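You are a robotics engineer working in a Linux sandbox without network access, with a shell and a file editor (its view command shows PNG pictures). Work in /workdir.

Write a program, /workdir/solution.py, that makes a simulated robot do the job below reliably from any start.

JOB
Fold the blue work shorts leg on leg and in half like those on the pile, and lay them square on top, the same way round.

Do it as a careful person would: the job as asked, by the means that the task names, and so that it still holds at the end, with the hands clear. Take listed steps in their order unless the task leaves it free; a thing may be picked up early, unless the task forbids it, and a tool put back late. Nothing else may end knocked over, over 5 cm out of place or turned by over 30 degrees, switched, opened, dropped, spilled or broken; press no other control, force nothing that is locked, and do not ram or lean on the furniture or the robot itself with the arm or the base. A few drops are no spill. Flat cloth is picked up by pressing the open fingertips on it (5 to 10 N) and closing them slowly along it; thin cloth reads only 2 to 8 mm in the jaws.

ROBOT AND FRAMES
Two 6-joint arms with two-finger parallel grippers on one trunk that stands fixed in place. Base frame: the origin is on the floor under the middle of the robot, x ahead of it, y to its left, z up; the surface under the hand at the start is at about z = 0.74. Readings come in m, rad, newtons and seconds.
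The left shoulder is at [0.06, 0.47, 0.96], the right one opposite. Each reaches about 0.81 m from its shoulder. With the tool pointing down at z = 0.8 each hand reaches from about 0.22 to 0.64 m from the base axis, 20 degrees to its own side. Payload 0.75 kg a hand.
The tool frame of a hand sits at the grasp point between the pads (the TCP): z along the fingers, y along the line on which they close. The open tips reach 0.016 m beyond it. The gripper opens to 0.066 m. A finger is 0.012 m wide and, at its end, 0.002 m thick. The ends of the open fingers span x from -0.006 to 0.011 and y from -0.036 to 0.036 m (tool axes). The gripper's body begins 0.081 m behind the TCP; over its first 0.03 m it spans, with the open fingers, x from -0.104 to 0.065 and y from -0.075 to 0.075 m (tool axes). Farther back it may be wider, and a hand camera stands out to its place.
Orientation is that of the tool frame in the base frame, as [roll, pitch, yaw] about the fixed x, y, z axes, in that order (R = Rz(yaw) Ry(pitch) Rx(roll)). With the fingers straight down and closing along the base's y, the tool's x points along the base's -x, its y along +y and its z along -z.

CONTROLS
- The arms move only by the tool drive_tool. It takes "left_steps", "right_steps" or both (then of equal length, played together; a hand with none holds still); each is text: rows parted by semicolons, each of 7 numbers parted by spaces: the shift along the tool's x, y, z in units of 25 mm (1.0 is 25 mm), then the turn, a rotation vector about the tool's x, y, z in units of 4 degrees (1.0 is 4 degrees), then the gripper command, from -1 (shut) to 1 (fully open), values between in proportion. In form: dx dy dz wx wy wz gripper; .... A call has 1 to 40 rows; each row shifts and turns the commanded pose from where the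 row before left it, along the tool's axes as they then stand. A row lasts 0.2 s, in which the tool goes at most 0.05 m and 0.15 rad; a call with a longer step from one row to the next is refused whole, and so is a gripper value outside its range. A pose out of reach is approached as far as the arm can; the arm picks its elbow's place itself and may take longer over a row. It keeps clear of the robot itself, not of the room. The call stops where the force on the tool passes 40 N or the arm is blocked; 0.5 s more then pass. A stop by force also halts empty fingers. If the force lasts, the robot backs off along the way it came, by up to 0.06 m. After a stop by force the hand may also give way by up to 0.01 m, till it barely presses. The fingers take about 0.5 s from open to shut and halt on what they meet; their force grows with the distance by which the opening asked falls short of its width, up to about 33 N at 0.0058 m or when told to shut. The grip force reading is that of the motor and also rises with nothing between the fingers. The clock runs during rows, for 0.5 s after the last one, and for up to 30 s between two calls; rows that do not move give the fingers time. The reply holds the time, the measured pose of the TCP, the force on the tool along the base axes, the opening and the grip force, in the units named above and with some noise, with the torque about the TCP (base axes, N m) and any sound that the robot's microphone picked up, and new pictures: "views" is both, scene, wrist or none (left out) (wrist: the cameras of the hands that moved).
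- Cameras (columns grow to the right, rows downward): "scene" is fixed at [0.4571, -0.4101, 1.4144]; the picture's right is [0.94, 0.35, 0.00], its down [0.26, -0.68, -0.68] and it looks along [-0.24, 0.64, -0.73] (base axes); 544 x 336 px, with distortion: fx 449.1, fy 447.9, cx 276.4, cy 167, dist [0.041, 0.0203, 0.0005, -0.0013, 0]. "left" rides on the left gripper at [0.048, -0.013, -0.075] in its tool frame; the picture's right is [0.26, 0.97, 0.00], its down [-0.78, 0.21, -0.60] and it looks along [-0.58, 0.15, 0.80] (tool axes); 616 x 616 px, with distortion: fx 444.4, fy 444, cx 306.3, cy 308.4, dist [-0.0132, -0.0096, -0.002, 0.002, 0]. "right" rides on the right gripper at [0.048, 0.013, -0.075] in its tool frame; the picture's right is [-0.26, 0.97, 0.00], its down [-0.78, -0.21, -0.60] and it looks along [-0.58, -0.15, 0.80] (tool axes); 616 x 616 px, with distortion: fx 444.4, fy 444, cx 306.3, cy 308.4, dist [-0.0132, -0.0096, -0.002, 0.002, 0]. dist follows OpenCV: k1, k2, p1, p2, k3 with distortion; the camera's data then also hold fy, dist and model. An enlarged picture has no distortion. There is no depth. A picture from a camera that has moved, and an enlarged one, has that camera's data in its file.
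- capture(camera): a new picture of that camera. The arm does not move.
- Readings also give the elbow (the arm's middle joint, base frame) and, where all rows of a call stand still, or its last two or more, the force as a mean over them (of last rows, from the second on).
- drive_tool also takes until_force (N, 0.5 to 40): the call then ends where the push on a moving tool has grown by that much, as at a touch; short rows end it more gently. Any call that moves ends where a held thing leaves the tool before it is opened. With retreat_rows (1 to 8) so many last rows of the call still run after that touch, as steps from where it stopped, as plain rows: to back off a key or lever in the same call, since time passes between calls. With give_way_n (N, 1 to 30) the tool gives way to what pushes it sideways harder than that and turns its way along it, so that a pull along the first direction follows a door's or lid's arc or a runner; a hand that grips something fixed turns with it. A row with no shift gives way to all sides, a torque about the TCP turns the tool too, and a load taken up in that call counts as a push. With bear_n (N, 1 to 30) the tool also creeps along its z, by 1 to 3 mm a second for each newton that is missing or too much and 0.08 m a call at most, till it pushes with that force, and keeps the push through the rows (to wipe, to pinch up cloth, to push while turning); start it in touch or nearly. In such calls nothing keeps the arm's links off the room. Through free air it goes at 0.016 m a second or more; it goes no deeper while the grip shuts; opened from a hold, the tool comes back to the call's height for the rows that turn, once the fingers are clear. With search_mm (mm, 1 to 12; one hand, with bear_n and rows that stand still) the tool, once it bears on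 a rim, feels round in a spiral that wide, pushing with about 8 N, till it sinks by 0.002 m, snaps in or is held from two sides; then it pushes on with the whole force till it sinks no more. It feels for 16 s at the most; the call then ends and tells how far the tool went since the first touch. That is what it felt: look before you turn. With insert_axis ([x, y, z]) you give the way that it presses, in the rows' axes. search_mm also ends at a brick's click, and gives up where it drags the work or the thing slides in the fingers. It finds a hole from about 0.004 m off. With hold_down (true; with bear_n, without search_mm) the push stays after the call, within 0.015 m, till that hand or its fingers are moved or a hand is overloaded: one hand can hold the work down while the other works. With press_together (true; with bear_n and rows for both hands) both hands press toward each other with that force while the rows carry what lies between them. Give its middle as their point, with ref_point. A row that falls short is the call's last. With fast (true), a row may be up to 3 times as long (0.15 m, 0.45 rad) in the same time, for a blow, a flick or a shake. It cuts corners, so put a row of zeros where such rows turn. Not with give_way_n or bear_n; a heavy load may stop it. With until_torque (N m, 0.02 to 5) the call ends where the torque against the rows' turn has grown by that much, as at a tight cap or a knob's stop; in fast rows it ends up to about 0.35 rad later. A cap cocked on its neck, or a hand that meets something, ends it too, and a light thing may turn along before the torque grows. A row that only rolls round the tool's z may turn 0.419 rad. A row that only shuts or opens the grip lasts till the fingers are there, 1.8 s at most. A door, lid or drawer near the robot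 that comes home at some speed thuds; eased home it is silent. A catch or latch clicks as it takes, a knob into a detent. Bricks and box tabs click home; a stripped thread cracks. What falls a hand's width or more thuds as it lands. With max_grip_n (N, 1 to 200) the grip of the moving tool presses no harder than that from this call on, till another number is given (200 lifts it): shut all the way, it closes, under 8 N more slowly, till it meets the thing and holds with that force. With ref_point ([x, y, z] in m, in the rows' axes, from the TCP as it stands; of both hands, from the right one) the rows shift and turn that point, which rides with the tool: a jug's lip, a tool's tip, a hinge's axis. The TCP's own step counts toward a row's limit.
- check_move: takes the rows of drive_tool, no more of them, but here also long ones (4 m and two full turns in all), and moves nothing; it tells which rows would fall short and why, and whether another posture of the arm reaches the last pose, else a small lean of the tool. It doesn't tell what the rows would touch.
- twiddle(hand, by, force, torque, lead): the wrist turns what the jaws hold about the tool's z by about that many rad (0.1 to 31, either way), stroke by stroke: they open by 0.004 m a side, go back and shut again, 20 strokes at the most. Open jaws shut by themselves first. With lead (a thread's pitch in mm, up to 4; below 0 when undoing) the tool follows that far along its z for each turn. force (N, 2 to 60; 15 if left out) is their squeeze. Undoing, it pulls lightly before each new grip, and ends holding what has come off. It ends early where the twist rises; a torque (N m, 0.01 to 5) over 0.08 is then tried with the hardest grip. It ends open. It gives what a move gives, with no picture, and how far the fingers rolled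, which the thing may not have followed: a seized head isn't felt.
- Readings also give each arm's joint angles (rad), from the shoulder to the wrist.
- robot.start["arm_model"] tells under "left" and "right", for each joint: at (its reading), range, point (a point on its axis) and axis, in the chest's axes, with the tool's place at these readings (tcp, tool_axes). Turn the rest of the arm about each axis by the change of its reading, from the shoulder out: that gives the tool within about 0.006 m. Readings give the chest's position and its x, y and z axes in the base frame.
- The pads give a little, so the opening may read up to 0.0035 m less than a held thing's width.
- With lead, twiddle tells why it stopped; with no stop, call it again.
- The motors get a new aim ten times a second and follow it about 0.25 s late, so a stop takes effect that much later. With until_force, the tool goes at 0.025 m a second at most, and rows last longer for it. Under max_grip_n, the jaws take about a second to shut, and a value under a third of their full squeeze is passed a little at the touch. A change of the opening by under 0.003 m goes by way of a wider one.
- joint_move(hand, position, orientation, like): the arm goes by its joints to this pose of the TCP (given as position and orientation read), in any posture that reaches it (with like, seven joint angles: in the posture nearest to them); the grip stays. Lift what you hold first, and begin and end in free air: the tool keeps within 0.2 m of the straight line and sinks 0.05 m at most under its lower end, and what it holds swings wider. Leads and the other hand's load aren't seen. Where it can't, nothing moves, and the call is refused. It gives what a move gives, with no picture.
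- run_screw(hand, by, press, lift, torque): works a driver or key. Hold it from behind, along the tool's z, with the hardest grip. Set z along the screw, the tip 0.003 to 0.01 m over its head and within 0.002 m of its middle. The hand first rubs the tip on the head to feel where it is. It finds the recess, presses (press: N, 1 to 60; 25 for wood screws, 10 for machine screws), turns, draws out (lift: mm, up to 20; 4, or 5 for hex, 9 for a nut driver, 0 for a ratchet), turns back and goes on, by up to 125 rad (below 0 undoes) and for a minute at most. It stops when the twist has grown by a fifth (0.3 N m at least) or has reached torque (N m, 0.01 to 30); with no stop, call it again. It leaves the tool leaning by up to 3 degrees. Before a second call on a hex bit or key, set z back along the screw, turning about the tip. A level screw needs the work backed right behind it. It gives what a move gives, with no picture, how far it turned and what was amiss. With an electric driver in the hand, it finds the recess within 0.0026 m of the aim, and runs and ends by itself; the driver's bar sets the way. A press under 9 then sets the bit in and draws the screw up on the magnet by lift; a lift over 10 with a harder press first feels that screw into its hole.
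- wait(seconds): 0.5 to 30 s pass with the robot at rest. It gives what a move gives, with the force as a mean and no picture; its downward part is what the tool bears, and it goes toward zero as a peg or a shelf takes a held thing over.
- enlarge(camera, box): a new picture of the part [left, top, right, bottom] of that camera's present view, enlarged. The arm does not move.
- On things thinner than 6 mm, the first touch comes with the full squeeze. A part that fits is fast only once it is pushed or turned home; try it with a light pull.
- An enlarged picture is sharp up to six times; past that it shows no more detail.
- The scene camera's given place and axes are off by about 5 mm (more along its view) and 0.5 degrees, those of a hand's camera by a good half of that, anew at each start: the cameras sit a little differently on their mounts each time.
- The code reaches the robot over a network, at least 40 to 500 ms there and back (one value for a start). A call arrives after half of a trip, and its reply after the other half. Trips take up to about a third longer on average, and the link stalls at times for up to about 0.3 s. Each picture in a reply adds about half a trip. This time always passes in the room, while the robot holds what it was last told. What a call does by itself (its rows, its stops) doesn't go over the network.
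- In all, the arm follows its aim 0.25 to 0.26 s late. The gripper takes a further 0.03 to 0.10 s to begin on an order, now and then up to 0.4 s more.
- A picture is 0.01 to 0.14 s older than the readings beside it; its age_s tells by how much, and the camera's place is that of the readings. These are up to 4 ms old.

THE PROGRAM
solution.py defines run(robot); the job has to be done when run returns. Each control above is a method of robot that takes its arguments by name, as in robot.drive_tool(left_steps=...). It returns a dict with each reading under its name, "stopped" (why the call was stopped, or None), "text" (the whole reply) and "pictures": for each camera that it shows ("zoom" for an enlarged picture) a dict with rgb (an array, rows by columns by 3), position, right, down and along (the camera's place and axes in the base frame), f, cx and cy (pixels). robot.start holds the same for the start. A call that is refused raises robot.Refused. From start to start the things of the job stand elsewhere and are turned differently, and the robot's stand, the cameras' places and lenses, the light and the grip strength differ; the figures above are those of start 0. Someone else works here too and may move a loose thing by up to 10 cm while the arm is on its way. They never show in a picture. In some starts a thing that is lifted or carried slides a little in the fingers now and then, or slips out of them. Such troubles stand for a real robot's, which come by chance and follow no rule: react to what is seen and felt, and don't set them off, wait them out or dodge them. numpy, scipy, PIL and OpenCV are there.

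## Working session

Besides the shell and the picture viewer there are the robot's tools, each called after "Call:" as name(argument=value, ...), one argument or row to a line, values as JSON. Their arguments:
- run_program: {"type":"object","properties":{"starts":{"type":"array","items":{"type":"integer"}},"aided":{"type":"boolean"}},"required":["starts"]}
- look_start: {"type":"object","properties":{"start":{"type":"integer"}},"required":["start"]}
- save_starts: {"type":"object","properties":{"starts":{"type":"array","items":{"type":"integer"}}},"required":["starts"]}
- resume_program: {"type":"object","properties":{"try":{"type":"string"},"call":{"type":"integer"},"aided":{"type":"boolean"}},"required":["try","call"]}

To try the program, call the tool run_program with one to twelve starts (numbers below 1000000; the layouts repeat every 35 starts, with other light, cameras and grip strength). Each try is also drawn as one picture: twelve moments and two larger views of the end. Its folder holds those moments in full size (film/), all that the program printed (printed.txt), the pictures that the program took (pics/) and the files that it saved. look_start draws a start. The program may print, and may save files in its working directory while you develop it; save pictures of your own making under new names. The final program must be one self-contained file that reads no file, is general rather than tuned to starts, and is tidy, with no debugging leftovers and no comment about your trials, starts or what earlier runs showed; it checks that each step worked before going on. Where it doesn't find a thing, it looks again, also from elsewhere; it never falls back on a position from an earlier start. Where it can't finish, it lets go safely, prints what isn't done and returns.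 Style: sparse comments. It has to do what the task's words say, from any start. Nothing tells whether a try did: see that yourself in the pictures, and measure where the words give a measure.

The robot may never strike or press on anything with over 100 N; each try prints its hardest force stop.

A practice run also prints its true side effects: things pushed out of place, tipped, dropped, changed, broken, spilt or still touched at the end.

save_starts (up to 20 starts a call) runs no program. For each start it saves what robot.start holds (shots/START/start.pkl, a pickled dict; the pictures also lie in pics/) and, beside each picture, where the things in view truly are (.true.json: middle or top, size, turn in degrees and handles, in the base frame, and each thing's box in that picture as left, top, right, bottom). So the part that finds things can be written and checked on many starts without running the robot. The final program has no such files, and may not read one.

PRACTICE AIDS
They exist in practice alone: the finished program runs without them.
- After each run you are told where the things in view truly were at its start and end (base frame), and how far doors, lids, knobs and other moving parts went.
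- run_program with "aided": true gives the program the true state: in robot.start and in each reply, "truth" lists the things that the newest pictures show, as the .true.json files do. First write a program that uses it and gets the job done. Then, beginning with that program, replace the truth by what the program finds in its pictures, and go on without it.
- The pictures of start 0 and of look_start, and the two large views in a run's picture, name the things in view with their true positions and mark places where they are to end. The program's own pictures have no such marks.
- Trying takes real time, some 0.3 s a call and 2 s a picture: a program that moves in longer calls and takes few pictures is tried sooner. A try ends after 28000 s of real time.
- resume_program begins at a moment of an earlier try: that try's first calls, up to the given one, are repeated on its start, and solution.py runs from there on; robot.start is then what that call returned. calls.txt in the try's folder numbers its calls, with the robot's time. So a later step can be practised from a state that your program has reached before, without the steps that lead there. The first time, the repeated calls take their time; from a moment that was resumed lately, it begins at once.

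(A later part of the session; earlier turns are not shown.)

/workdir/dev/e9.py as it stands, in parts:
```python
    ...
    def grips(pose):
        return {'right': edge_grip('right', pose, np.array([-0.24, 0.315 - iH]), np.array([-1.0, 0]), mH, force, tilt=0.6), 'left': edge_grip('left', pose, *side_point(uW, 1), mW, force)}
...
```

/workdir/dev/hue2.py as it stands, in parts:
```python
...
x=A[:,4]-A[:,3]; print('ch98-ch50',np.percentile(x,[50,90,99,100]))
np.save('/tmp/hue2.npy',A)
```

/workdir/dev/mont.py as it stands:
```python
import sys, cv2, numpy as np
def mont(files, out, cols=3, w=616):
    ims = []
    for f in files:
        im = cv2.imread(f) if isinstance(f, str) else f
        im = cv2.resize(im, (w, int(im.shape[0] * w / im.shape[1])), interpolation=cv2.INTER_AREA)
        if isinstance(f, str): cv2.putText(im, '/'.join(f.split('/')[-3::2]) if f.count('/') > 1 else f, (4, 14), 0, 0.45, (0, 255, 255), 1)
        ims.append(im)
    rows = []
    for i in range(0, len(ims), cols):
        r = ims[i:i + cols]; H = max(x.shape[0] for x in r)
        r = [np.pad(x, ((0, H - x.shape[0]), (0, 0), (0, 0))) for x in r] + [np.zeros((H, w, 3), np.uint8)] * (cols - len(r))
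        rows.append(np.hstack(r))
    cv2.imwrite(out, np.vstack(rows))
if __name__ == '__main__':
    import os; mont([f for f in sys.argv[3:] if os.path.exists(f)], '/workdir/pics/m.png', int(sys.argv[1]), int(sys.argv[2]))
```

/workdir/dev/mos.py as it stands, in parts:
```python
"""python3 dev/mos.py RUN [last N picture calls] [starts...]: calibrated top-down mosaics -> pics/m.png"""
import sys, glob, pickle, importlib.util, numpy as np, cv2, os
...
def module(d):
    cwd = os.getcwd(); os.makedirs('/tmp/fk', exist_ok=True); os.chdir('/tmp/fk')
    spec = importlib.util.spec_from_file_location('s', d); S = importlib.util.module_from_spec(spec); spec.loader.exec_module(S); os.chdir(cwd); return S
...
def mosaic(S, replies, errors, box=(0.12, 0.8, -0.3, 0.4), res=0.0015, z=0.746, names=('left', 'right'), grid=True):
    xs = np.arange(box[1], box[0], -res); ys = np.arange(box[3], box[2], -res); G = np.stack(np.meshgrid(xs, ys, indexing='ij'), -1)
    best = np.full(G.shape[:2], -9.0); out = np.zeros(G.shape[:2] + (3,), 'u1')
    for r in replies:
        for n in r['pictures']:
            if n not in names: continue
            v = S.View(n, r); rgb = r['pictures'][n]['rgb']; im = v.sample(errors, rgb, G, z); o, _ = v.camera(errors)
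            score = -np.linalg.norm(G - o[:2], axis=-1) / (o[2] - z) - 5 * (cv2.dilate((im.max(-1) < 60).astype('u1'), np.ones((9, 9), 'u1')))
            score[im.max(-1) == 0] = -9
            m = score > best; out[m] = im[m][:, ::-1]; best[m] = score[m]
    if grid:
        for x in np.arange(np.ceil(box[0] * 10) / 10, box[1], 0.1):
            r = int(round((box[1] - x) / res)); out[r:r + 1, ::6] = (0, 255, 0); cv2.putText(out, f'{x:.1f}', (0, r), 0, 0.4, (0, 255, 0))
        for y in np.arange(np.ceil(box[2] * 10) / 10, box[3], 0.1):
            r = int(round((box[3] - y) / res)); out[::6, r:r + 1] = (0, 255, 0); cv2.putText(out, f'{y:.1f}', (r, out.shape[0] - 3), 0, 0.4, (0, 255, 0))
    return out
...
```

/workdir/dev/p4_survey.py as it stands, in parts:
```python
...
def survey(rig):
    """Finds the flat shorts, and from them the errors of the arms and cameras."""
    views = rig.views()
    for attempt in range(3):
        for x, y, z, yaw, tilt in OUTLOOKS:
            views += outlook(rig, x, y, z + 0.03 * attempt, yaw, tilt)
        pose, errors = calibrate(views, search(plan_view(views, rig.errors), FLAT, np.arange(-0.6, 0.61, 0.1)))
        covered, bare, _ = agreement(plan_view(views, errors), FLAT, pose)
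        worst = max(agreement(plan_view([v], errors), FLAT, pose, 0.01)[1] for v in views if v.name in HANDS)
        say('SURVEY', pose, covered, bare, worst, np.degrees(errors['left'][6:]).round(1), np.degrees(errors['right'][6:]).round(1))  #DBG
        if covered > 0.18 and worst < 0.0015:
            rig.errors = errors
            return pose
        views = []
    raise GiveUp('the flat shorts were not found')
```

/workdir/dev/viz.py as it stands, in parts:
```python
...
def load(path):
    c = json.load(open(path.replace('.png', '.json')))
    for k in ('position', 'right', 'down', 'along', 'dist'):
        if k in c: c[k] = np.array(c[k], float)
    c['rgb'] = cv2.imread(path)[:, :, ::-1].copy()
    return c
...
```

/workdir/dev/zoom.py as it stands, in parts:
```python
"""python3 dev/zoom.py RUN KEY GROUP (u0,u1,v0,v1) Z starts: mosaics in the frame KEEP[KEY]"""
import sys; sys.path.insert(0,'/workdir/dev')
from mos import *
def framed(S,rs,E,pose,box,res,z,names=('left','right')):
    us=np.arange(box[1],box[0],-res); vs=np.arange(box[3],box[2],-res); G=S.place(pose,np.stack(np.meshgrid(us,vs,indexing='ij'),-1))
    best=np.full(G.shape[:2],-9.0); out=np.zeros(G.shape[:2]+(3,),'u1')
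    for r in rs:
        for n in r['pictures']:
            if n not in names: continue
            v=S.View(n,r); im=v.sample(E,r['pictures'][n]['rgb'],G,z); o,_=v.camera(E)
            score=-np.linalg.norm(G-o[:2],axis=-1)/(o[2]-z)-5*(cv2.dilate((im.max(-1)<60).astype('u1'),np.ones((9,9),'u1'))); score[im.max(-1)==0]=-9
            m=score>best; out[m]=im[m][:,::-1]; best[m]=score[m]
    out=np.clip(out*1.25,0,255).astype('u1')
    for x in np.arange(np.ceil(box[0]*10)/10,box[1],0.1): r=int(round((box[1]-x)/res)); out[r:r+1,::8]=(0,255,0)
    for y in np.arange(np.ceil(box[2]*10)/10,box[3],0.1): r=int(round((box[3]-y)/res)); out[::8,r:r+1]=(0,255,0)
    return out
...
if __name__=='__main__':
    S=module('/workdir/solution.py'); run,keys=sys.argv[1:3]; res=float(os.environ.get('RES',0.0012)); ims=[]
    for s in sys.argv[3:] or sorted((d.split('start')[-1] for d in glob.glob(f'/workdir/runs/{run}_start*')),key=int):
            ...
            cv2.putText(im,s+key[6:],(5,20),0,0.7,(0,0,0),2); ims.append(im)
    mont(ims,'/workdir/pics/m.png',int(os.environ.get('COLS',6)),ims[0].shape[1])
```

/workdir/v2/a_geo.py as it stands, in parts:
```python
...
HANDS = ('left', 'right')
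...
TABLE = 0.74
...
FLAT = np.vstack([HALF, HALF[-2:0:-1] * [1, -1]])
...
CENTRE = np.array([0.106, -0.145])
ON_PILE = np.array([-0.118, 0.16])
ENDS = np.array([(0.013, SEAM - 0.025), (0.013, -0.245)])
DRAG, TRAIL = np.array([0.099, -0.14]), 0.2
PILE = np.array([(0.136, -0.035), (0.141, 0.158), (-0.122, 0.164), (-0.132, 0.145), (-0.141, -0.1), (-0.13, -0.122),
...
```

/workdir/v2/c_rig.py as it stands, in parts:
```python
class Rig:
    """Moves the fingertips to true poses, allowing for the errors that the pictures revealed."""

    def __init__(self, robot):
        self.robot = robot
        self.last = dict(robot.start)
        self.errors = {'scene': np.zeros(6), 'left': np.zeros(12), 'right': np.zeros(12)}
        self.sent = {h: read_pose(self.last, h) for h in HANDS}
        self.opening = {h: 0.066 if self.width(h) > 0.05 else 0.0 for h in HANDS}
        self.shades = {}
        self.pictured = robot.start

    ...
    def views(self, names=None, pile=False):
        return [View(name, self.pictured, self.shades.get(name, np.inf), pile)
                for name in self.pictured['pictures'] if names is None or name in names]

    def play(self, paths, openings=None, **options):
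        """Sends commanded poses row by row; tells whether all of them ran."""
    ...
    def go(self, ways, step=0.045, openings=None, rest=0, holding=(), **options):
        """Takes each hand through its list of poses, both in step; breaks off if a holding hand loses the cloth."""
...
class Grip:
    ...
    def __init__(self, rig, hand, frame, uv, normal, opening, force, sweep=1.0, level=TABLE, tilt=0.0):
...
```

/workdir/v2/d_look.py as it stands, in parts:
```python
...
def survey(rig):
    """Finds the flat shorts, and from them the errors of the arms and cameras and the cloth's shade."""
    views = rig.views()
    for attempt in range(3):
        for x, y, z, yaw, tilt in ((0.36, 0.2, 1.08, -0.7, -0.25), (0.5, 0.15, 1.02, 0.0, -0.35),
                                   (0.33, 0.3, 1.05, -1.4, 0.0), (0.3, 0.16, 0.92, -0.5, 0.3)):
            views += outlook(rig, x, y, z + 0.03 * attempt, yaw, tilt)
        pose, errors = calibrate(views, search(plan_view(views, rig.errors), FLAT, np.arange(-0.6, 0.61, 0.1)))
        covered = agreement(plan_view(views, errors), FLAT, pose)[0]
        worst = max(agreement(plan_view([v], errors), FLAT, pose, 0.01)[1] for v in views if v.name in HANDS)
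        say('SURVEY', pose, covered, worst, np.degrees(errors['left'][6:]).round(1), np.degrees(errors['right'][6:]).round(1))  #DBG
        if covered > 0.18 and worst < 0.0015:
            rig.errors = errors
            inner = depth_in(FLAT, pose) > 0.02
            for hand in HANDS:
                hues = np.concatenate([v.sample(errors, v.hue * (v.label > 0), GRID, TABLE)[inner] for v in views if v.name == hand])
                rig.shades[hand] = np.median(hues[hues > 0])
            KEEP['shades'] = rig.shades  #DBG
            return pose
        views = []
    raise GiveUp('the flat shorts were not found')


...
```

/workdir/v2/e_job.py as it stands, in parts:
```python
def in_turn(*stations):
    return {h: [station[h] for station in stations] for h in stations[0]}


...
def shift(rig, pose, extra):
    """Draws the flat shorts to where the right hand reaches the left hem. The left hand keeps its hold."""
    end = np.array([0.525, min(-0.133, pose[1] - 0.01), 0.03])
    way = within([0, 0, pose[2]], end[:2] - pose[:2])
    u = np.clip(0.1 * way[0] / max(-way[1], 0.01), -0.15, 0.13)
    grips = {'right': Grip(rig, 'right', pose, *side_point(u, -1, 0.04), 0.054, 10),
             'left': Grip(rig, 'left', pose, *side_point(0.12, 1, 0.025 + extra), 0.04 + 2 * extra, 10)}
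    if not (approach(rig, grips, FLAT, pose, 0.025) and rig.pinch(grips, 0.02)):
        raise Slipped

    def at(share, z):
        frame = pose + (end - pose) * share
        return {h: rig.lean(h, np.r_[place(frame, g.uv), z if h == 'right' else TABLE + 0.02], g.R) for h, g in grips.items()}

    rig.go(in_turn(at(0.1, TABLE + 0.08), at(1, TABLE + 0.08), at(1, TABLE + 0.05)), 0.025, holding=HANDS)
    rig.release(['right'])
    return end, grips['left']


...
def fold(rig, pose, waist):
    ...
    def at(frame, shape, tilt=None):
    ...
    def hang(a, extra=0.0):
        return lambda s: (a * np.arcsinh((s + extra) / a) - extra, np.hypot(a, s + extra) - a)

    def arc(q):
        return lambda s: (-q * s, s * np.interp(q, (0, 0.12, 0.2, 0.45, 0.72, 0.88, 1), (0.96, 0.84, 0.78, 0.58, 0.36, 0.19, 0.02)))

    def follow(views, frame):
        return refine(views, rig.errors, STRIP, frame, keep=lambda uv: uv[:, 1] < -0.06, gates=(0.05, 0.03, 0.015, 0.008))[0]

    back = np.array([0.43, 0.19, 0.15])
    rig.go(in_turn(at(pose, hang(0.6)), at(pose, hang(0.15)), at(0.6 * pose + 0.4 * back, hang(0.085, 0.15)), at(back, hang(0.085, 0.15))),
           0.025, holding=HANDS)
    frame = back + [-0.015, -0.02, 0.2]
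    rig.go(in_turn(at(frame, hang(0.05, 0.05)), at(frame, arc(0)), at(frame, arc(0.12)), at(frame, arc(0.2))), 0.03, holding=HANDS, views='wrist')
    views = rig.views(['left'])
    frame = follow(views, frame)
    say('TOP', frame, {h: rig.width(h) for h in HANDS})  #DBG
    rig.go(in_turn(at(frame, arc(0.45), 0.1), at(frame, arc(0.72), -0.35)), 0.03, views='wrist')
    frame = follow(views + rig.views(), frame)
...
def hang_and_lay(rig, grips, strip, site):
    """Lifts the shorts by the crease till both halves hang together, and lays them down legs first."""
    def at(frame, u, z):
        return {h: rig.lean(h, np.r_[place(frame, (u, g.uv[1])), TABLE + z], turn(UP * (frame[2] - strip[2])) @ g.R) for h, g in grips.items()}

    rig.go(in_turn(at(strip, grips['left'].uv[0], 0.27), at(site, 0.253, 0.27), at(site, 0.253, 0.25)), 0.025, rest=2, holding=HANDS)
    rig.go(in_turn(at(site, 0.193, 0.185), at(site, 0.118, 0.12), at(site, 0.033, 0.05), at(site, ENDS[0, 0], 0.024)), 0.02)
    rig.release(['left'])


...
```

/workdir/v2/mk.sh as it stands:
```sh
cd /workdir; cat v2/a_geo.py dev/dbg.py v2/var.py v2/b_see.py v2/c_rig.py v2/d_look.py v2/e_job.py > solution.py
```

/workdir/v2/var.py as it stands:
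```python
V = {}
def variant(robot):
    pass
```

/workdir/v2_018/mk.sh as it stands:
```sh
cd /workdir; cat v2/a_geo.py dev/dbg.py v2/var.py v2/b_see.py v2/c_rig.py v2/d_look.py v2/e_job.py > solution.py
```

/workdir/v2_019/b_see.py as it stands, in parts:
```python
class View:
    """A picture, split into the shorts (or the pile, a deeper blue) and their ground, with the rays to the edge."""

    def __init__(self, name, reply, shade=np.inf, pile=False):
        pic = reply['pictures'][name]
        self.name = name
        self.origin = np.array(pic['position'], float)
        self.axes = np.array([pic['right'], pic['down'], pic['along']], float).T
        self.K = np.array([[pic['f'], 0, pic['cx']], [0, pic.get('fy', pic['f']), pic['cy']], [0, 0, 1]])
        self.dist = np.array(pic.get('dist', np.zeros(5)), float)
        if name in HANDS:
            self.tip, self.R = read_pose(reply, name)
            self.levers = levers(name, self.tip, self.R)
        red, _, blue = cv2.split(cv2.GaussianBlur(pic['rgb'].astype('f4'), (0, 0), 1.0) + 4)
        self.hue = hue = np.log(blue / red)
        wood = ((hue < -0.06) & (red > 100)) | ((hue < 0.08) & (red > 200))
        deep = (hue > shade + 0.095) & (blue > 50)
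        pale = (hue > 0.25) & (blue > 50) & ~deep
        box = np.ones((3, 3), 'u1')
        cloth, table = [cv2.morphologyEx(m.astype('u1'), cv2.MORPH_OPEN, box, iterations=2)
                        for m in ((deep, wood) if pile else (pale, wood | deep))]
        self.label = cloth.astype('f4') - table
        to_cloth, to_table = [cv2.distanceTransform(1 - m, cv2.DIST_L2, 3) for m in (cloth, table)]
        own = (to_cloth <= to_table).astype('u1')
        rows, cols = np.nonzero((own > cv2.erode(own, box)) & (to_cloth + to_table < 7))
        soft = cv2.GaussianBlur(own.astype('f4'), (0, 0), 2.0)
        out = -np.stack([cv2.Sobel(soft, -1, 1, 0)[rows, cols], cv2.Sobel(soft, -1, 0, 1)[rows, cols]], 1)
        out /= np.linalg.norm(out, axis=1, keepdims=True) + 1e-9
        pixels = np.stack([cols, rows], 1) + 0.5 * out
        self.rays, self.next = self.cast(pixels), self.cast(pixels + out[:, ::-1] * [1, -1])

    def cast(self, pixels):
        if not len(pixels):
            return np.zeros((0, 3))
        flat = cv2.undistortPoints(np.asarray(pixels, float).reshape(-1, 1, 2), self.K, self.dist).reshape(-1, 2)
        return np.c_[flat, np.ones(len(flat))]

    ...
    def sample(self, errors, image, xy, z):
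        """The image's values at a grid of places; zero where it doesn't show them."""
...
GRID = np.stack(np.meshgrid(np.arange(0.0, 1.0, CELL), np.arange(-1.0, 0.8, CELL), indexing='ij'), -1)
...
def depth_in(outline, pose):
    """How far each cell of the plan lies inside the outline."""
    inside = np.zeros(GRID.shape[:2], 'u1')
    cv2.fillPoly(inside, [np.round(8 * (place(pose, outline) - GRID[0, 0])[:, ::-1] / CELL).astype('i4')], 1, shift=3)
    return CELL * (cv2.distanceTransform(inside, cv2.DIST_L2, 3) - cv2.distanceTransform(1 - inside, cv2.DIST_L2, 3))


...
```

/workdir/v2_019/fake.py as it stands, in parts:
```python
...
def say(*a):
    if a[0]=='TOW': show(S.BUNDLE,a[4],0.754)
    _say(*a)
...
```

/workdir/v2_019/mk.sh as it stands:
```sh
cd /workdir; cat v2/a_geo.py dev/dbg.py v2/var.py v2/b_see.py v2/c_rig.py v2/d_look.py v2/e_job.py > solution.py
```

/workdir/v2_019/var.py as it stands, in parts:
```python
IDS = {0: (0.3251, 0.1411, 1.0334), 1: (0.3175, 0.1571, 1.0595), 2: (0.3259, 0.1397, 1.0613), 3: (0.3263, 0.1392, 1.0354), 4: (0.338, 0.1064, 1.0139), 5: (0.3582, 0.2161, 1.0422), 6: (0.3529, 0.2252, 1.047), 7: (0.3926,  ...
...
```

```bash
cd /workdir; python3 - <<'E'
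def sub(f,a,b):
    s=open(f).read(); assert s.count(a)==1,(f,a,s.count(a)); open(f,'w').write(s.replace(a,b))
f='v2/b_see.py'
sub(f,'''class View:
''','''def colours(picture):
    red, _, blue = cv2.split(cv2.GaussianBlur(picture['rgb'].astype('f4'), (0, 0), 1.0) + 4)
    return np.log(blue / red), red, blue


def shade_of(picture):
    """The hue of the shorts in this camera; it lies a fixed step above the wood's, whatever the colour cast."""
    hue, red, blue = colours(picture)
    guess = np.percentile(hue[red >= min(120, red.max())], 15) + 1.0
    cloth = hue[(np.abs(hue - guess) < 0.12) & (blue > 70)]
    return np.median(cloth) if cloth.size > 2000 else guess


class View:
''')
sub(f,"def __init__(self, name, reply, shade=np.inf, pile=False):","def __init__(self, name, reply, shade, pile=False):")
sub(f,'''        red, _, blue = cv2.split(cv2.GaussianBlur(pic['rgb'].astype('f4'), (0, 0), 1.0) + 4)
        self.hue = hue = np.log(blue / red)
        wood = ((hue < -0.06) & (red > 100)) | ((hue < 0.08) & (red > 200))
        deep = (hue > shade + 0.095) & (blue > 50)
        pale = (hue > 0.25) & (blue > 50) & ~deep
''','''        hue, red, blue = colours(pic)
        wood = ((hue < shade - 0.56) & (red > 100)) | ((hue < shade - 0.42) & (red > 200))
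        deep = (hue > shade + 0.09) & (blue > 50) & (name in HANDS)
        pale = (hue > shade - 0.25) & (blue > 50) & ~deep
''')
f='v2/c_rig.py'
sub(f,"self.shades = {}\n","self.shades = {name: shade_of(picture) for name, picture in robot.start['pictures'].items()}\n")
sub(f,"self.shades.get(name, np.inf)","self.shades[name]")
f='v2/d_look.py'
sub(f,'''            inner = depth_in(FLAT, pose) > 0.02
            for hand in HANDS:
                hues = np.concatenate([v.sample(errors, v.hue * (v.label > 0), GRID, TABLE)[inner] for v in views if v.name == hand])
                rig.shades[hand] = np.median(hues[hues > 0])
''','')
sub(f,"the errors of the arms and cameras and the cloth's shade.","the errors of the arms and cameras.")
f='v2/a_geo.py'
sub(f,"ON_PILE = np.array([-0.118, 0.16])","ON_PILE = np.array([-0.112, 0.16])")
sub(f,"np.array([0.099, -0.14])","np.array([0.109, -0.14])")
s=open('dev/zoom.py').read().replace("S.View(n,r)","S.View(n,r,0.5)"); open('dev/zoom.py','w').write(s)
s=open('dev/mos.py').read().replace("S.View(n, r)","S.View(n, r, 0.5)"); open('dev/mos.py','w').write(s)
E
sh v2/mk.sh; cat > /tmp/t4.py <<'E'
import sys; sys.path.insert(0,'/workdir/dev')
from mos import *
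S=module('/workdir/solution.py')
A=np.load('/tmp/hue2.npy'); out=[];sc=[]
for n,r,_,c,*_ in A:
    st=pickle.load(open(f'/workdir/shots/{int(n)}/start.pkl','rb'))
    out.append((S.shade_of(st['pictures']['right' if r else 'left'])-c,n))
    if r: sc.append((S.shade_of(st['pictures']['scene']),n,st))
O=np.array(out); np.set_printoptions(precision=3,suppress=True)
print(np.percentile(O[:,0],[0,1,10,50,90,99,100])); sc.sort(key=lambda x:x[0]); print([round(float(x[0]),2) for x in sc[::6]],sc[-1][0])
ims=[]
for sh,n,st in sc[:5]+sc[10:90:14]+sc[-5:]:
    v=S.View('scene',st,sh); im=st['pictures']['scene']['rgb'][:,:,::-1].copy(); im[v.label>0]=im[v.label>0]//2+np.array([0,0,120],'u1'); im[v.label<0]=im[v.label<0]//2+np.array([0,100,0],'u1'); cv2.putText(im,f'{int(n)} {sh:.2f}',(5,20),0,0.7,(255,255,255),2); ims.append(im)
mont(ims,'/workdir/pics/m.png',4,440)
E
python3 /tmp/t4.py
```

```text
[-0.004 -0.002 -0.001 -0.     0.001  0.002  0.003]
[0.28, 0.39, 0.43, 0.44, 0.47, 0.48, 0.49, 0.51, 0.52, 0.54, 0.56, 0.57, 0.61, 0.63, 0.66, 0.77] 0.83876616
```

View /workdir/pics/m.png

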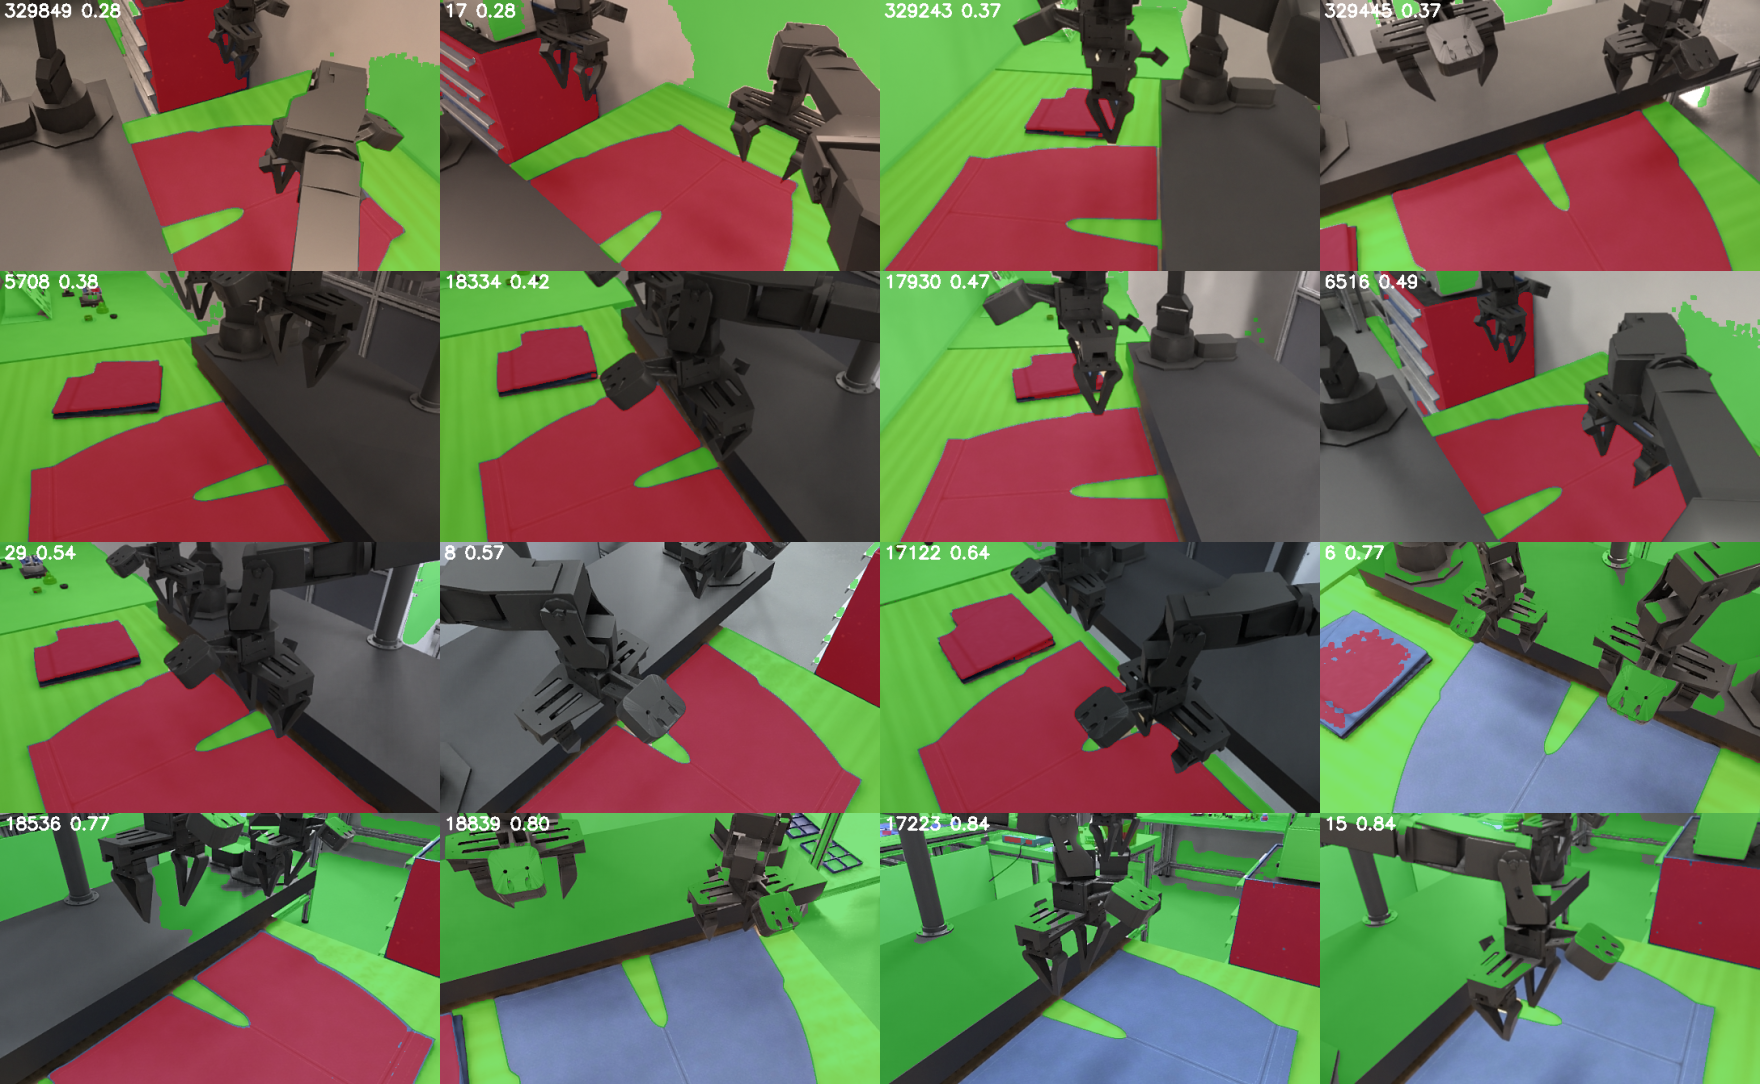

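```bash
cd /workdir; python3 - <<'E'
f='v2/b_see.py'
s=open(f).read(); a=s.index("def shade_of"); b=s.index("class View")
s=s[:a]+'''def shade_of(picture):
    """The hue of the shorts in this camera: the commonest one that is far bluer than the wood."""
    hue, _, blue = colours(picture)
    hue = hue[blue > 65]
    blues = hue[hue > np.percentile(hue, 5) + 0.65]
    steps = np.arange(0.1, 1.0, 0.01)
    return steps[np.argmax([np.maximum(0.06 - np.abs(blues - step), 0).sum() for step in steps])]


'''+s[b:]
open(f,'w').write(s)
E
sh v2/mk.sh; python3 /tmp/t4.py
```

```text
[-0.006 -0.006 -0.004 -0.     0.004  0.006  0.007]
[0.27, 0.38, 0.41, 0.43, 0.44, 0.46, 0.47, 0.48, 0.49, 0.5, 0.51, 0.54, 0.54, 0.57, 0.58, 0.62] 0.6399999999999997
```

View /workdir/pics/m.png

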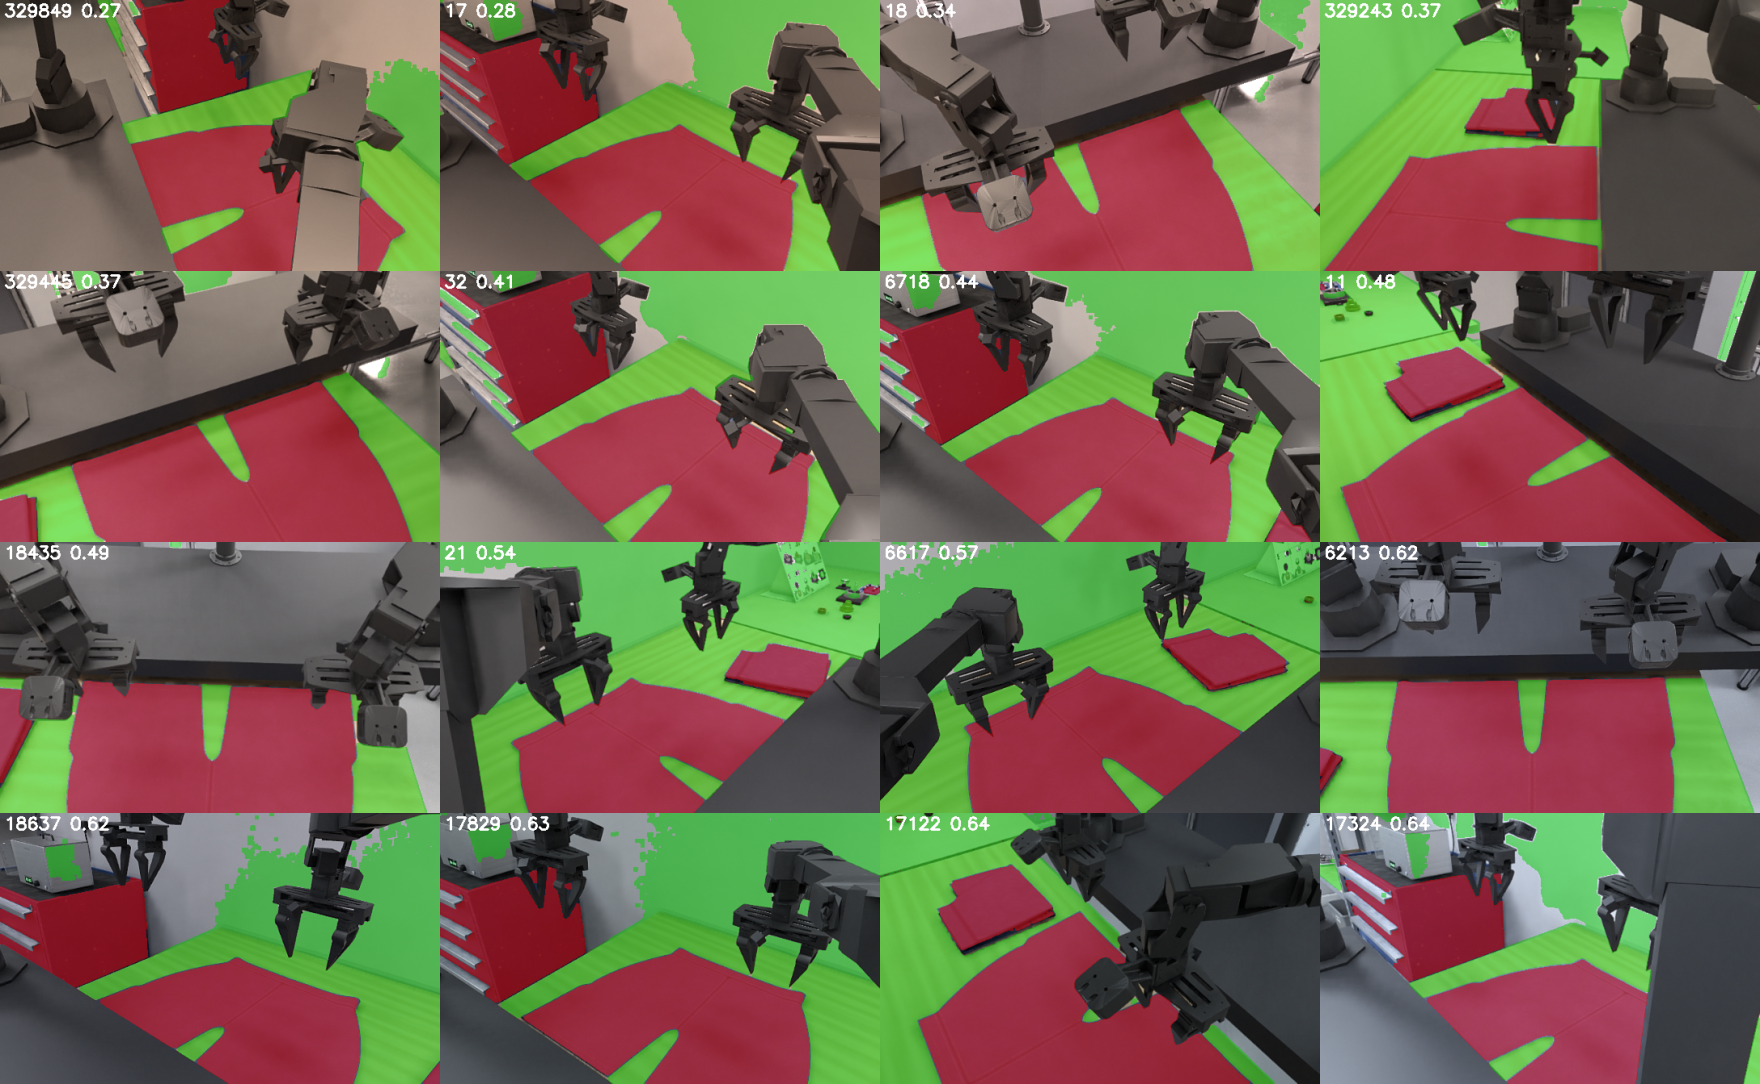

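```bash
cd /workdir; cat > /tmp/t5.py <<'E'
import sys; sys.path.insert(0,'/workdir/dev')
from mos import *
import json
S=module('/workdir/solution.py'); E={'scene':np.zeros(6),'left':np.zeros(12),'right':np.zeros(12)}; out=[]
for d in glob.glob('/workdir/shots/*'):
    st=pickle.load(open(d+'/start.pkl','rb')); T=[t for f in ('right','left','scene') for t in json.load(open(f'{d}/pics/000_{f}.true.json'))['things']]
    c=[t for t in T if 'corners' in t][0]['centre']; dep=S.depth_in(S.FLAT,np.array([c[0],c[1],0.0]))
    v=S.View('scene',st,S.shade_of(st['pictures']['scene'])); l=v.sample(E,v.label,S.GRID,0.74)
    out.append(((l[dep>0.025]>0).sum()*0.25,(l[dep>0.025]<0).sum()*0.25,int(d.split('/')[-1])))
O=np.array(out); print(O[O[:,0].argsort()[:5]],O[O[:,1].argsort()[-5:]])
E
python3 /tmp/t5.py
```

```text
[[  1065.75      0.   329849.  ]
 [  1164.5       0.     5304.  ]
 [  1171.75      0.     6920.  ]
 [  1200.        0.   330455.  ]
 [  1211.25      0.       18.  ]] [[  1447.5       0.   329546.  ]
 [  1711.5       0.   329647.  ]
 [  1785.25      0.       34.  ]
 [  1456.        0.       28.  ]
 [  1609.75      1.75  18637.  ]]
```

```bash
cd /workdir; python3 - <<'E'
def sub(f,a,b):
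    s=open(f).read(); assert s.count(a)==1,(f,a,s.count(a)); open(f,'w').write(s.replace(a,b))
ids=[l for l in open('v2_019/var.py') if l.startswith('IDS')][0]
open('v2/var.py','w').write(ids+'''V = {}
TESTS = {18: dict(repinch=['right'], drop=7), 19: dict(repinch=['left'], drop=13), 22: dict(repinch=['left', 'right'], drop=19), 23: dict(shift='right', drop=10),
         25: dict(shift='left', drop=16), 28: dict(fold='right', drop=22), 29: dict(fold='left', repinch=['right']), 30: dict(hang='left'), 32: dict(hang='right'), 33: dict(repinch=['right'], drop=4)}
def variant(robot):
    p = np.array(robot.start['left_position']); n = min(IDS, key=lambda i: np.linalg.norm(p - IDS[i]))
    if 'truth' in robot.start: V.update(TESTS.get(n, {}))
    say(n, V)
def forced(rig, key, ways):
    if key in V:
        rig.go(ways, 0.025); h = V.pop(key); rig.play({h: [rig.sent[h]] * 3}, {h: [0.02] * 3}); say('FORCED', key, h); raise Slipped
''')
f='v2/e_job.py'
sub(f,"    rig.go(in_turn(at(0.1, TABLE + 0.08), at(1","    forced(rig, 'shift', in_turn(at(0.1, TABLE + 0.08), at(0.6, TABLE + 0.08)))  #DBG\n    rig.go(in_turn(at(0.1, TABLE + 0.08), at(1")
sub(f,"    rig.go(in_turn(at(pose, hang(0.6)), at(pose, hang(0.15)), at(0.6","    forced(rig, 'fold', in_turn(at(pose, hang(0.6)), at(pose, hang(0.15)), at(0.6 * pose + 0.4 * back, hang(0.085, 0.15))))  #DBG\n    rig.go(in_turn(at(pose, hang(0.6)), at(pose, hang(0.15)), at(0.6")
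sub(f,"    rig.go(in_turn(at(strip, grips['left'].uv[0], 0.27)","    forced(rig, 'hang', in_turn(at(strip, grips['left'].uv[0], 0.12)))  #DBG\n    rig.go(in_turn(at(strip, grips['left'].uv[0], 0.27)")
E
sh v2/mk.sh; python3 v2/fake.py 24; sed -n '/^def let_go/,/^def side_point/p' v2/e_job.py
```

```text
Done: the shorts lie on the pile, 0.1 cm off and turned 0 degrees.
def let_go(rig):
    """Lowers what is still held, opens the hands and lifts them clear."""
    def level(hand, z):
        tip, R = rig.goal(hand)
        return [rig.lean(hand, np.r_[tip[:2], z(tip[2])], R)]

    held = [h for h in HANDS if rig.holds(h)]
    if held:
        rig.go({h: level(h, lambda z: min(z, PILE_TOP + 0.03)) for h in held}, 0.02)
    rig.release(HANDS, 0.05, 0.03)
    rig.go({h: level(h, lambda z: max(z, TABLE + 0.2)) for h in HANDS})


def side_point(u, side, bite):
```

Call:
run_program(
  starts=[18,19,22,23,25,28,29,30,32,33],
  aided=true,
)

```text
start 18: the program ran to its end; ended at 178 s after 68 calls; force stops 0; side effects: none; picture: runs/024_start18/film.png
truly, at the start (base frame, m): blue work shorts middle [0.418, -0.06, 0.743]
truly, at the end (base frame, m): blue work shorts middle [0.485, -0.579, 0.781]; folded work shorts middle [0.459, -0.628, 0.764], turned -103.0 degrees; folded work shorts middle [0.446, -0.616, 0.748], turned -106.0 degrees
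Not done: the shorts do not lie neat and square on the pile (3.7 cm off, turned 4 degrees)

start 19: the program ran to its end; ended at 189 s after 67 calls; force stops 0; side effects: none; picture: runs/024_start19/film.png
truly, at the start (base frame, m): blue work shorts middle [0.434, 0.055, 0.743]
truly, at the end (base frame, m): blue work shorts middle [0.427, -0.525, 0.782]; folded work shorts middle [0.426, -0.557, 0.764], turned -96.0 degrees; folded work shorts middle [0.407, -0.55, 0.748], turned -99.0 degrees
Done: the shorts lie on the pile, 1.9 cm off and turned 4 degrees.

start 22: the program ran to its end; ended at 180 s after 76 calls; force stops 0; side effects: none; picture: runs/024_start22/film.png
truly, at the start (base frame, m): blue work shorts middle [0.418, -0.01, 0.743]
truly, at the end (base frame, m): blue work shorts middle [0.415, -0.558, 0.782]; folded work shorts middle [0.412, -0.585, 0.764], turned -96.0 degrees; folded work shorts middle [0.394, -0.577, 0.748], turned -99.0 degrees
Done: the shorts lie on the pile, 1.7 cm off and turned 6 degrees.

start 23: the program ran to its end; ended at 188 s after 76 calls; force stops 0; side effects: none; picture: runs/024_start23/film.png
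truly, at the start (base frame, m): blue work shorts middle [0.418, -0.01, 0.743]
truly, at the end (base frame, m): blue work shorts middle [0.404, -0.502, 0.776]; folded work shorts middle [0.379, -0.579, 0.764], turned -98.0 degrees; folded work shorts middle [0.362, -0.571, 0.748], turned -101.0 degrees
Not done: the shorts do not lie neat and square on the pile (2.7 cm off, turned -13 degrees)

start 25: the program ran to its end; ended at 175 s after 73 calls; force stops 0; side effects: none; picture: runs/024_start25/film.png
truly, at the start (base frame, m): blue work shorts middle [0.418, -0.01, 0.743]
truly, at the end (base frame, m): blue work shorts middle [0.342, -0.536, 0.782]; folded work shorts middle [0.351, -0.566, 0.764], turned -93.0 degrees; folded work shorts middle [0.33, -0.564, 0.748], turned -95.0 degrees
Done: the shorts lie on the pile, 2.2 cm off and turned 4 degrees.

start 28: the program ran to its end; ended at 72 s after 28 calls; force stops 0; side effects: none; picture: runs/024_start28/film.png
truly, at the start (base frame, m): blue work shorts middle [0.418, -0.01, 0.743]
truly, at the end (base frame, m): blue work shorts middle [0.539, -0.072, 0.752]
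Not done: the shorts slipped and no longer lie flat

start 29: the program ran to its end; ended at 62 s after 28 calls; force stops 0; side effects: none; picture: runs/024_start29/film.png
truly, at the start (base frame, m): blue work shorts middle [0.418, -0.01, 0.743]
truly, at the end (base frame, m): blue work shorts middle [0.398, -0.087, 0.747]
Not done: the shorts slipped and no longer lie flat

start 30: the program ran to its end; ended at 112 s after 44 calls; force stops 0; side effects: none; picture: runs/024_start30/film.png
truly, at the start (base frame, m): blue work shorts middle [0.468, 0.04, 0.743]
truly, at the end (base frame, m): blue work shorts middle [0.481, 0.022, 0.754]
Not done: the legs do not lie on each other

start 32: the program ran to its end; ended at 114 s after 44 calls; force stops 0; side effects: none; picture: runs/024_start32/film.png
truly, at the start (base frame, m): blue work shorts middle [0.418, -0.01, 0.743]; folded work shorts middle [0.433, -0.54, 0.764], turned -99.0 degrees; folded work shorts middle [0.417, -0.53, 0.748], turned -101.0 degrees
truly, at the end (base frame, m): blue work shorts middle [0.445, 0.062, 0.752]
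Not done: the legs do not lie on each other

start 33: the program ran to its end; ended at 180 s after 69 calls; force stops 6, the hardest at 44 N; side effects: none; picture: runs/024_start33/film.png
truly, at the start (base frame, m): blue work shorts middle [0.418, -0.01, 0.743]
truly, at the end (base frame, m): blue work shorts middle [0.421, -0.498, 0.783]; folded work shorts middle [0.422, -0.51, 0.764], turned -98.0 degrees; folded work shorts middle [0.411, -0.503, 0.748], turned -94.0 degrees
Done: the shorts lie on the pile, 1.4 cm off and turned -2 degrees.
```

```bash
cd /workdir; COLS=6 RES=0.0012 python3 dev/zoom.py 024 bundle,target 18 19 22 23 25 33; cp pics/m.png pics/a.png; COLS=5 RES=0.0014 python3 dev/zoom.py 024 strip; cp pics/m.png pics/b.png; for d in runs/024_*; do echo "== $d"; grep -E '^([0-9]|FORCED|LOCATE|LAY|SEEN|CORNER|TOWED|FINAL|NOT)' $d/log.txt | cut -c1-130; grep lifted $d/log.txt | tr '\n' ' ' | sed 's/lifted//g' | cut -c1-300; echo; done; grep -B3 -A2 'passed its' runs/024_start33/log.txt | cut -c1-150 | head -50
```

```text
== runs/024_start18
18 {'repinch': ['right'], 'drop': 7}
LOCATE 13 [0.407 0.162 0.43 ] 1.9000000000000001 [1096.5     0.25    0.  ]
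LAY AT [ 0.37 -0.12  0.7 ] pile [ 0.458 -0.628 -0.228]
SEEN [-0.01   0.011 -0.124] 0.5 [610.75   0.25   1.  ] 0.0073
CORNER [ 0.386 -0.385  0.943] 0.96
TOWED [0.003 0.003]
FINAL [0.007 0.037] 3.9 0.68 [659.     0.     0.75]
NOT DONE GiveUp('the shorts do not lie neat and square on the pile (3.7 cm off, turned 4 degrees)')
    {'right': 0.0037, 'left': 0.003}     {'right': 0.0025}     {'left': 0.0119, 'right': 0.0079}     {'right': 0.0071}     {'right': 0.0018} 

== runs/024_start19
19 {'repinch': ['left'], 'drop': 13}
LOCATE 13 [0.404 0.169 0.398] 1.9000000000000001 [1080.5     0.25    0.  ]
LAY AT [ 0.4  -0.08  0.5 ] pile [ 0.424 -0.56  -0.113]
SEEN [-0.054 -0.036  0.237] 0.64 [615.5   0.    0. ] 0.0068
CORNER [ 0.338 -0.349  0.621] 1.24
TOWED [0.002 0.   ]
FINAL [-0.003  0.019] 3.8 0.74 [660.5    0.     2.75]
    {'right': 0.002, 'left': 0.0023}     {'right': 0.0026}     {'left': 0.0079, 'right': 0.0076}     {'left': 0.0075}     {'right': 0.008} 

== runs/024_start22
22 {'repinch': ['left', 'right'], 'drop': 19}
LOCATE 24 [ 0.417 -0.015 -0.029] 1.96 [2274.    0.    0.]
LOCATE 13 [0.411 0.159 0.385] 1.82 [1074.      0.25    0.  ]
LAY AT [ 0.4  -0.08  0.5 ] pile [ 0.406 -0.59  -0.121]
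SEEN [-0.056 -0.024  0.158] 0.52 [592.25   0.25   0.  ] 0.008
CORNER [ 0.322 -0.402  0.355] 1.16
TOWED [-0.     0.001]
FINAL [-0.01   0.014] 6.3 0.76 [664.75   0.     1.5 ]
    {'right': 0.003, 'left': 0.0}     {'right': 0.0023, 'left': 0.0024}     {'right': 0.0022}     {'left': 0.0078, 'right': 0.0086}     {'left': 0.0077, 'right': 0.0075}     {'right': 0.0071} 

== runs/024_start23
23 {'shift': 'right', 'drop': 10}
FORCED shift right
LOCATE 24 [ 0.456 -0.082 -0.012] 1.6 [2189.     61.      9.25]
LOCATE 13 [0.399 0.148 0.456] 1.22 [1008.75   25.25    0.  ]
LAY AT [ 0.4  -0.08  0.5 ] pile [ 0.367 -0.584 -0.15 ]
SEEN [-0.01   0.02  -0.069] 0.26 [573.     6.5   25.75] 0.007
CORNER [ 0.332 -0.251  0.501] 0.68
TOWED [0.001 0.001]
FINAL [-0.006 -0.027] -12.7 0.26 [498.5  105.75  44.25]
NOT DONE GiveUp('the shorts do not lie neat and square on the pile (2.7 cm off, turned -13 degrees)')
    {'right': 0.0024, 'left': 0.0022}     {'right': 0.0067, 'left': 0.0019}     {'right': 0.0017}     {'left': 0.0061, 'right': 0.0069}     {'right': 0.0028} 

== runs/024_start25
25 {'shift': 'left', 'drop': 16}
FORCED shift left
LOCATE 24 [ 0.463 -0.089 -0.024] 1.8 [2216.25   44.25   10.25]
LOCATE 13 [0.405 0.164 0.433] 1.82 [1083.5     0.75    0.  ]
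LAY AT [ 0.37 -0.12  0.5 ] pile [ 0.351 -0.565 -0.034]
SEEN [-0.02  -0.015  0.118] 0.62 [633.    1.5   0. ] 0.0065
CORNER [ 0.287 -0.341  0.333] 1.16
TOWED [0.003 0.001]
FINAL [-0.015  0.016] 4.2 0.7000000000000001 [671.25   0.     0.  ]
    {'right': 0.0026, 'left': 0.0026}     {'right': 0.0024, 'left': 0.0024}     {'right': 0.0019}     {'left': 0.0076, 'right': 0.0075}     {'right': 0.0076} 

== runs/024_start28
28 {'fold': 'right', 'drop': 22}
FORCED fold right
LOCATE 24 [ 0.474 -0.034  0.21 ] 0.9 [1483.5  737.     2.5]
NOT DONE GiveUp('the shorts slipped and no longer lie flat')
    {'right': 0.0025, 'left': 0.0019}     {'right': 0.0021} 

== runs/024_start29
29 {'fold': 'left', 'repinch': ['right']}
FORCED fold left
LOCATE 24 [ 0.364 -0.099  0.314] 0.44 [1530.5   344.     18.75]
NOT DONE GiveUp('the shorts slipped and no longer lie flat')
    {'right': 0.0025, 'left': 0.0026}     {'right': 0.0022} 

== runs/024_start30
30 {'hang': 'left'}
LOCATE 13 [0.422 0.173 0.398] 1.7 [1079.75    0.      0.  ]
LAY AT [ 0.4  -0.02  0.4 ] pile [ 0.463 -0.509  0.274]
FORCED hang left
LOCATE 13 [0.387 0.131 0.51 ] 0.68 [766.5  237.     0.25]
NOT DONE GiveUp('the legs do not lie on each other')
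    {'right': 0.0025, 'left': 0.0027}     {'right': 0.0014}     {'left': 0.007, 'right': 0.007} 

== runs/024_start32
32 {'hang': 'right'}
LOCATE 13 [0.395 0.165 0.442] 1.8 [1089.5     0.75    0.  ]
LAY AT [ 0.4  -0.08  0.5 ] pile [ 0.441 -0.537 -0.137]
FORCED hang right
LOCATE 13 [0.446 0.22  0.451] 1.04 [747.75 268.75   0.  ]
NOT DONE GiveUp('the legs do not lie on each other')
    {'right': 0.0022, 'left': 0.0024}     {'right': 0.0017}     {'left': 0.007, 'right': 0.007} 

== runs/024_start33
33 {'repinch': ['right'], 'drop': 4}
LOCATE 13 [0.403 0.158 0.432] 1.6 [1097.75    0.25    0.  ]
LAY AT [ 0.4  -0.06  0.5 ] pile [ 0.428 -0.51   0.018]
SEEN [-0.015 -0.003 -0.044] 0.52 [594.   0.   0.] 0.0076
CORNER [ 0.357 -0.152  0.592] 0.64
TOWED [0.003 0.002]
FINAL [-0.014 -0.003] -1.8 0.74 [645.     1.75   1.  ]
    {'right': 0.0029, 'left': 0.002}     {'right': 0.0022}     {'left': 0.0073, 'right': 0.008}     {'right': 0.0077}     {'right': 0.0072} 

GRIP right [ 0.514 -0.335  0.74 ] 0.504 skew 0 tilt 0 force 9
#55 [153.8] take_corner r p=[ 0.49  -0.353  0.781] e=[-1.  1.  6.] tilt=1 F=[1.8, 0.5, 2.3] w=0.0599
   !! stops so far: 1, the hardest at 40 N
   !! stopped in row 3 (right hand): the force on the tool passed its limit at 40 N (the readings are from after the stop); the commanded pose is now 
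#56 [154.9] pinch r p=[ 0.492 -0.352  0.769] e=[ 5.  3. 37.] tilt=1 F=[1.9, 0.8, 3.3] w=0.0598
   !! stops so far: 2, the hardest at 44 N
   !! stopped in row 5 (right hand): the force on the tool passed its limit at 44 N (the readings are from after the stop); the commanded pose is now 
#57 [157.1] pinch r p=[ 0.495 -0.351  0.769] e=[ 7.  4. 36.] tilt=2 F=[0.8, 0.9, 5.4] w=0.0622
   !! stops so far: 3, the hardest at 44 N
   !! stopped in row 5 (right hand): the force on the tool passed its limit at 41 N (the readings are from after the stop); the commanded pose is now 
#58 [159.2] pinch r p=[ 0.497 -0.351  0.769] e=[ 9.  4. 35.] tilt=2 F=[0.4, 0.2, 8.4] w=0.062
   !! stops so far: 4, the hardest at 44 N
   !! stopped in row 3 (right hand): the force on the tool passed its limit at 40 N (the readings are from after the stop); the commanded pose is now 
#59 [160.4] pinch r p=[ 0.497 -0.351  0.769] e=[ 8.  3. 33.] tilt=2 F=[-2.9, 0.3, 8.4] w=0.0607
   !! stops so far: 5, the hardest at 44 N
   !! stopped in row 4 (right hand): the force on the tool passed its limit at 42 N (the readings are from after the stop); the commanded pose is now 
#60 [161.9] pinch r p=[ 0.499 -0.35   0.769] e=[10.  5. 33.] tilt=3 F=[-1.4, 0.1, 8.3] w=0.0642
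   !! stops so far: 6, the hardest at 44 N
   !! stopped in row 5 (right hand): the force on the tool passed its limit at 41 N (the readings are from after the stop); the commanded pose is now 
#61 [163.4] pinch r p=[ 0.501 -0.35   0.769] e=[11.  5. 32.] tilt=3 F=[-0.9, -0.7, 9.2] w=0.0625
   closed {'right': ([-14.0, -12.0, 29.0], 9.2, 0.0625)}
```

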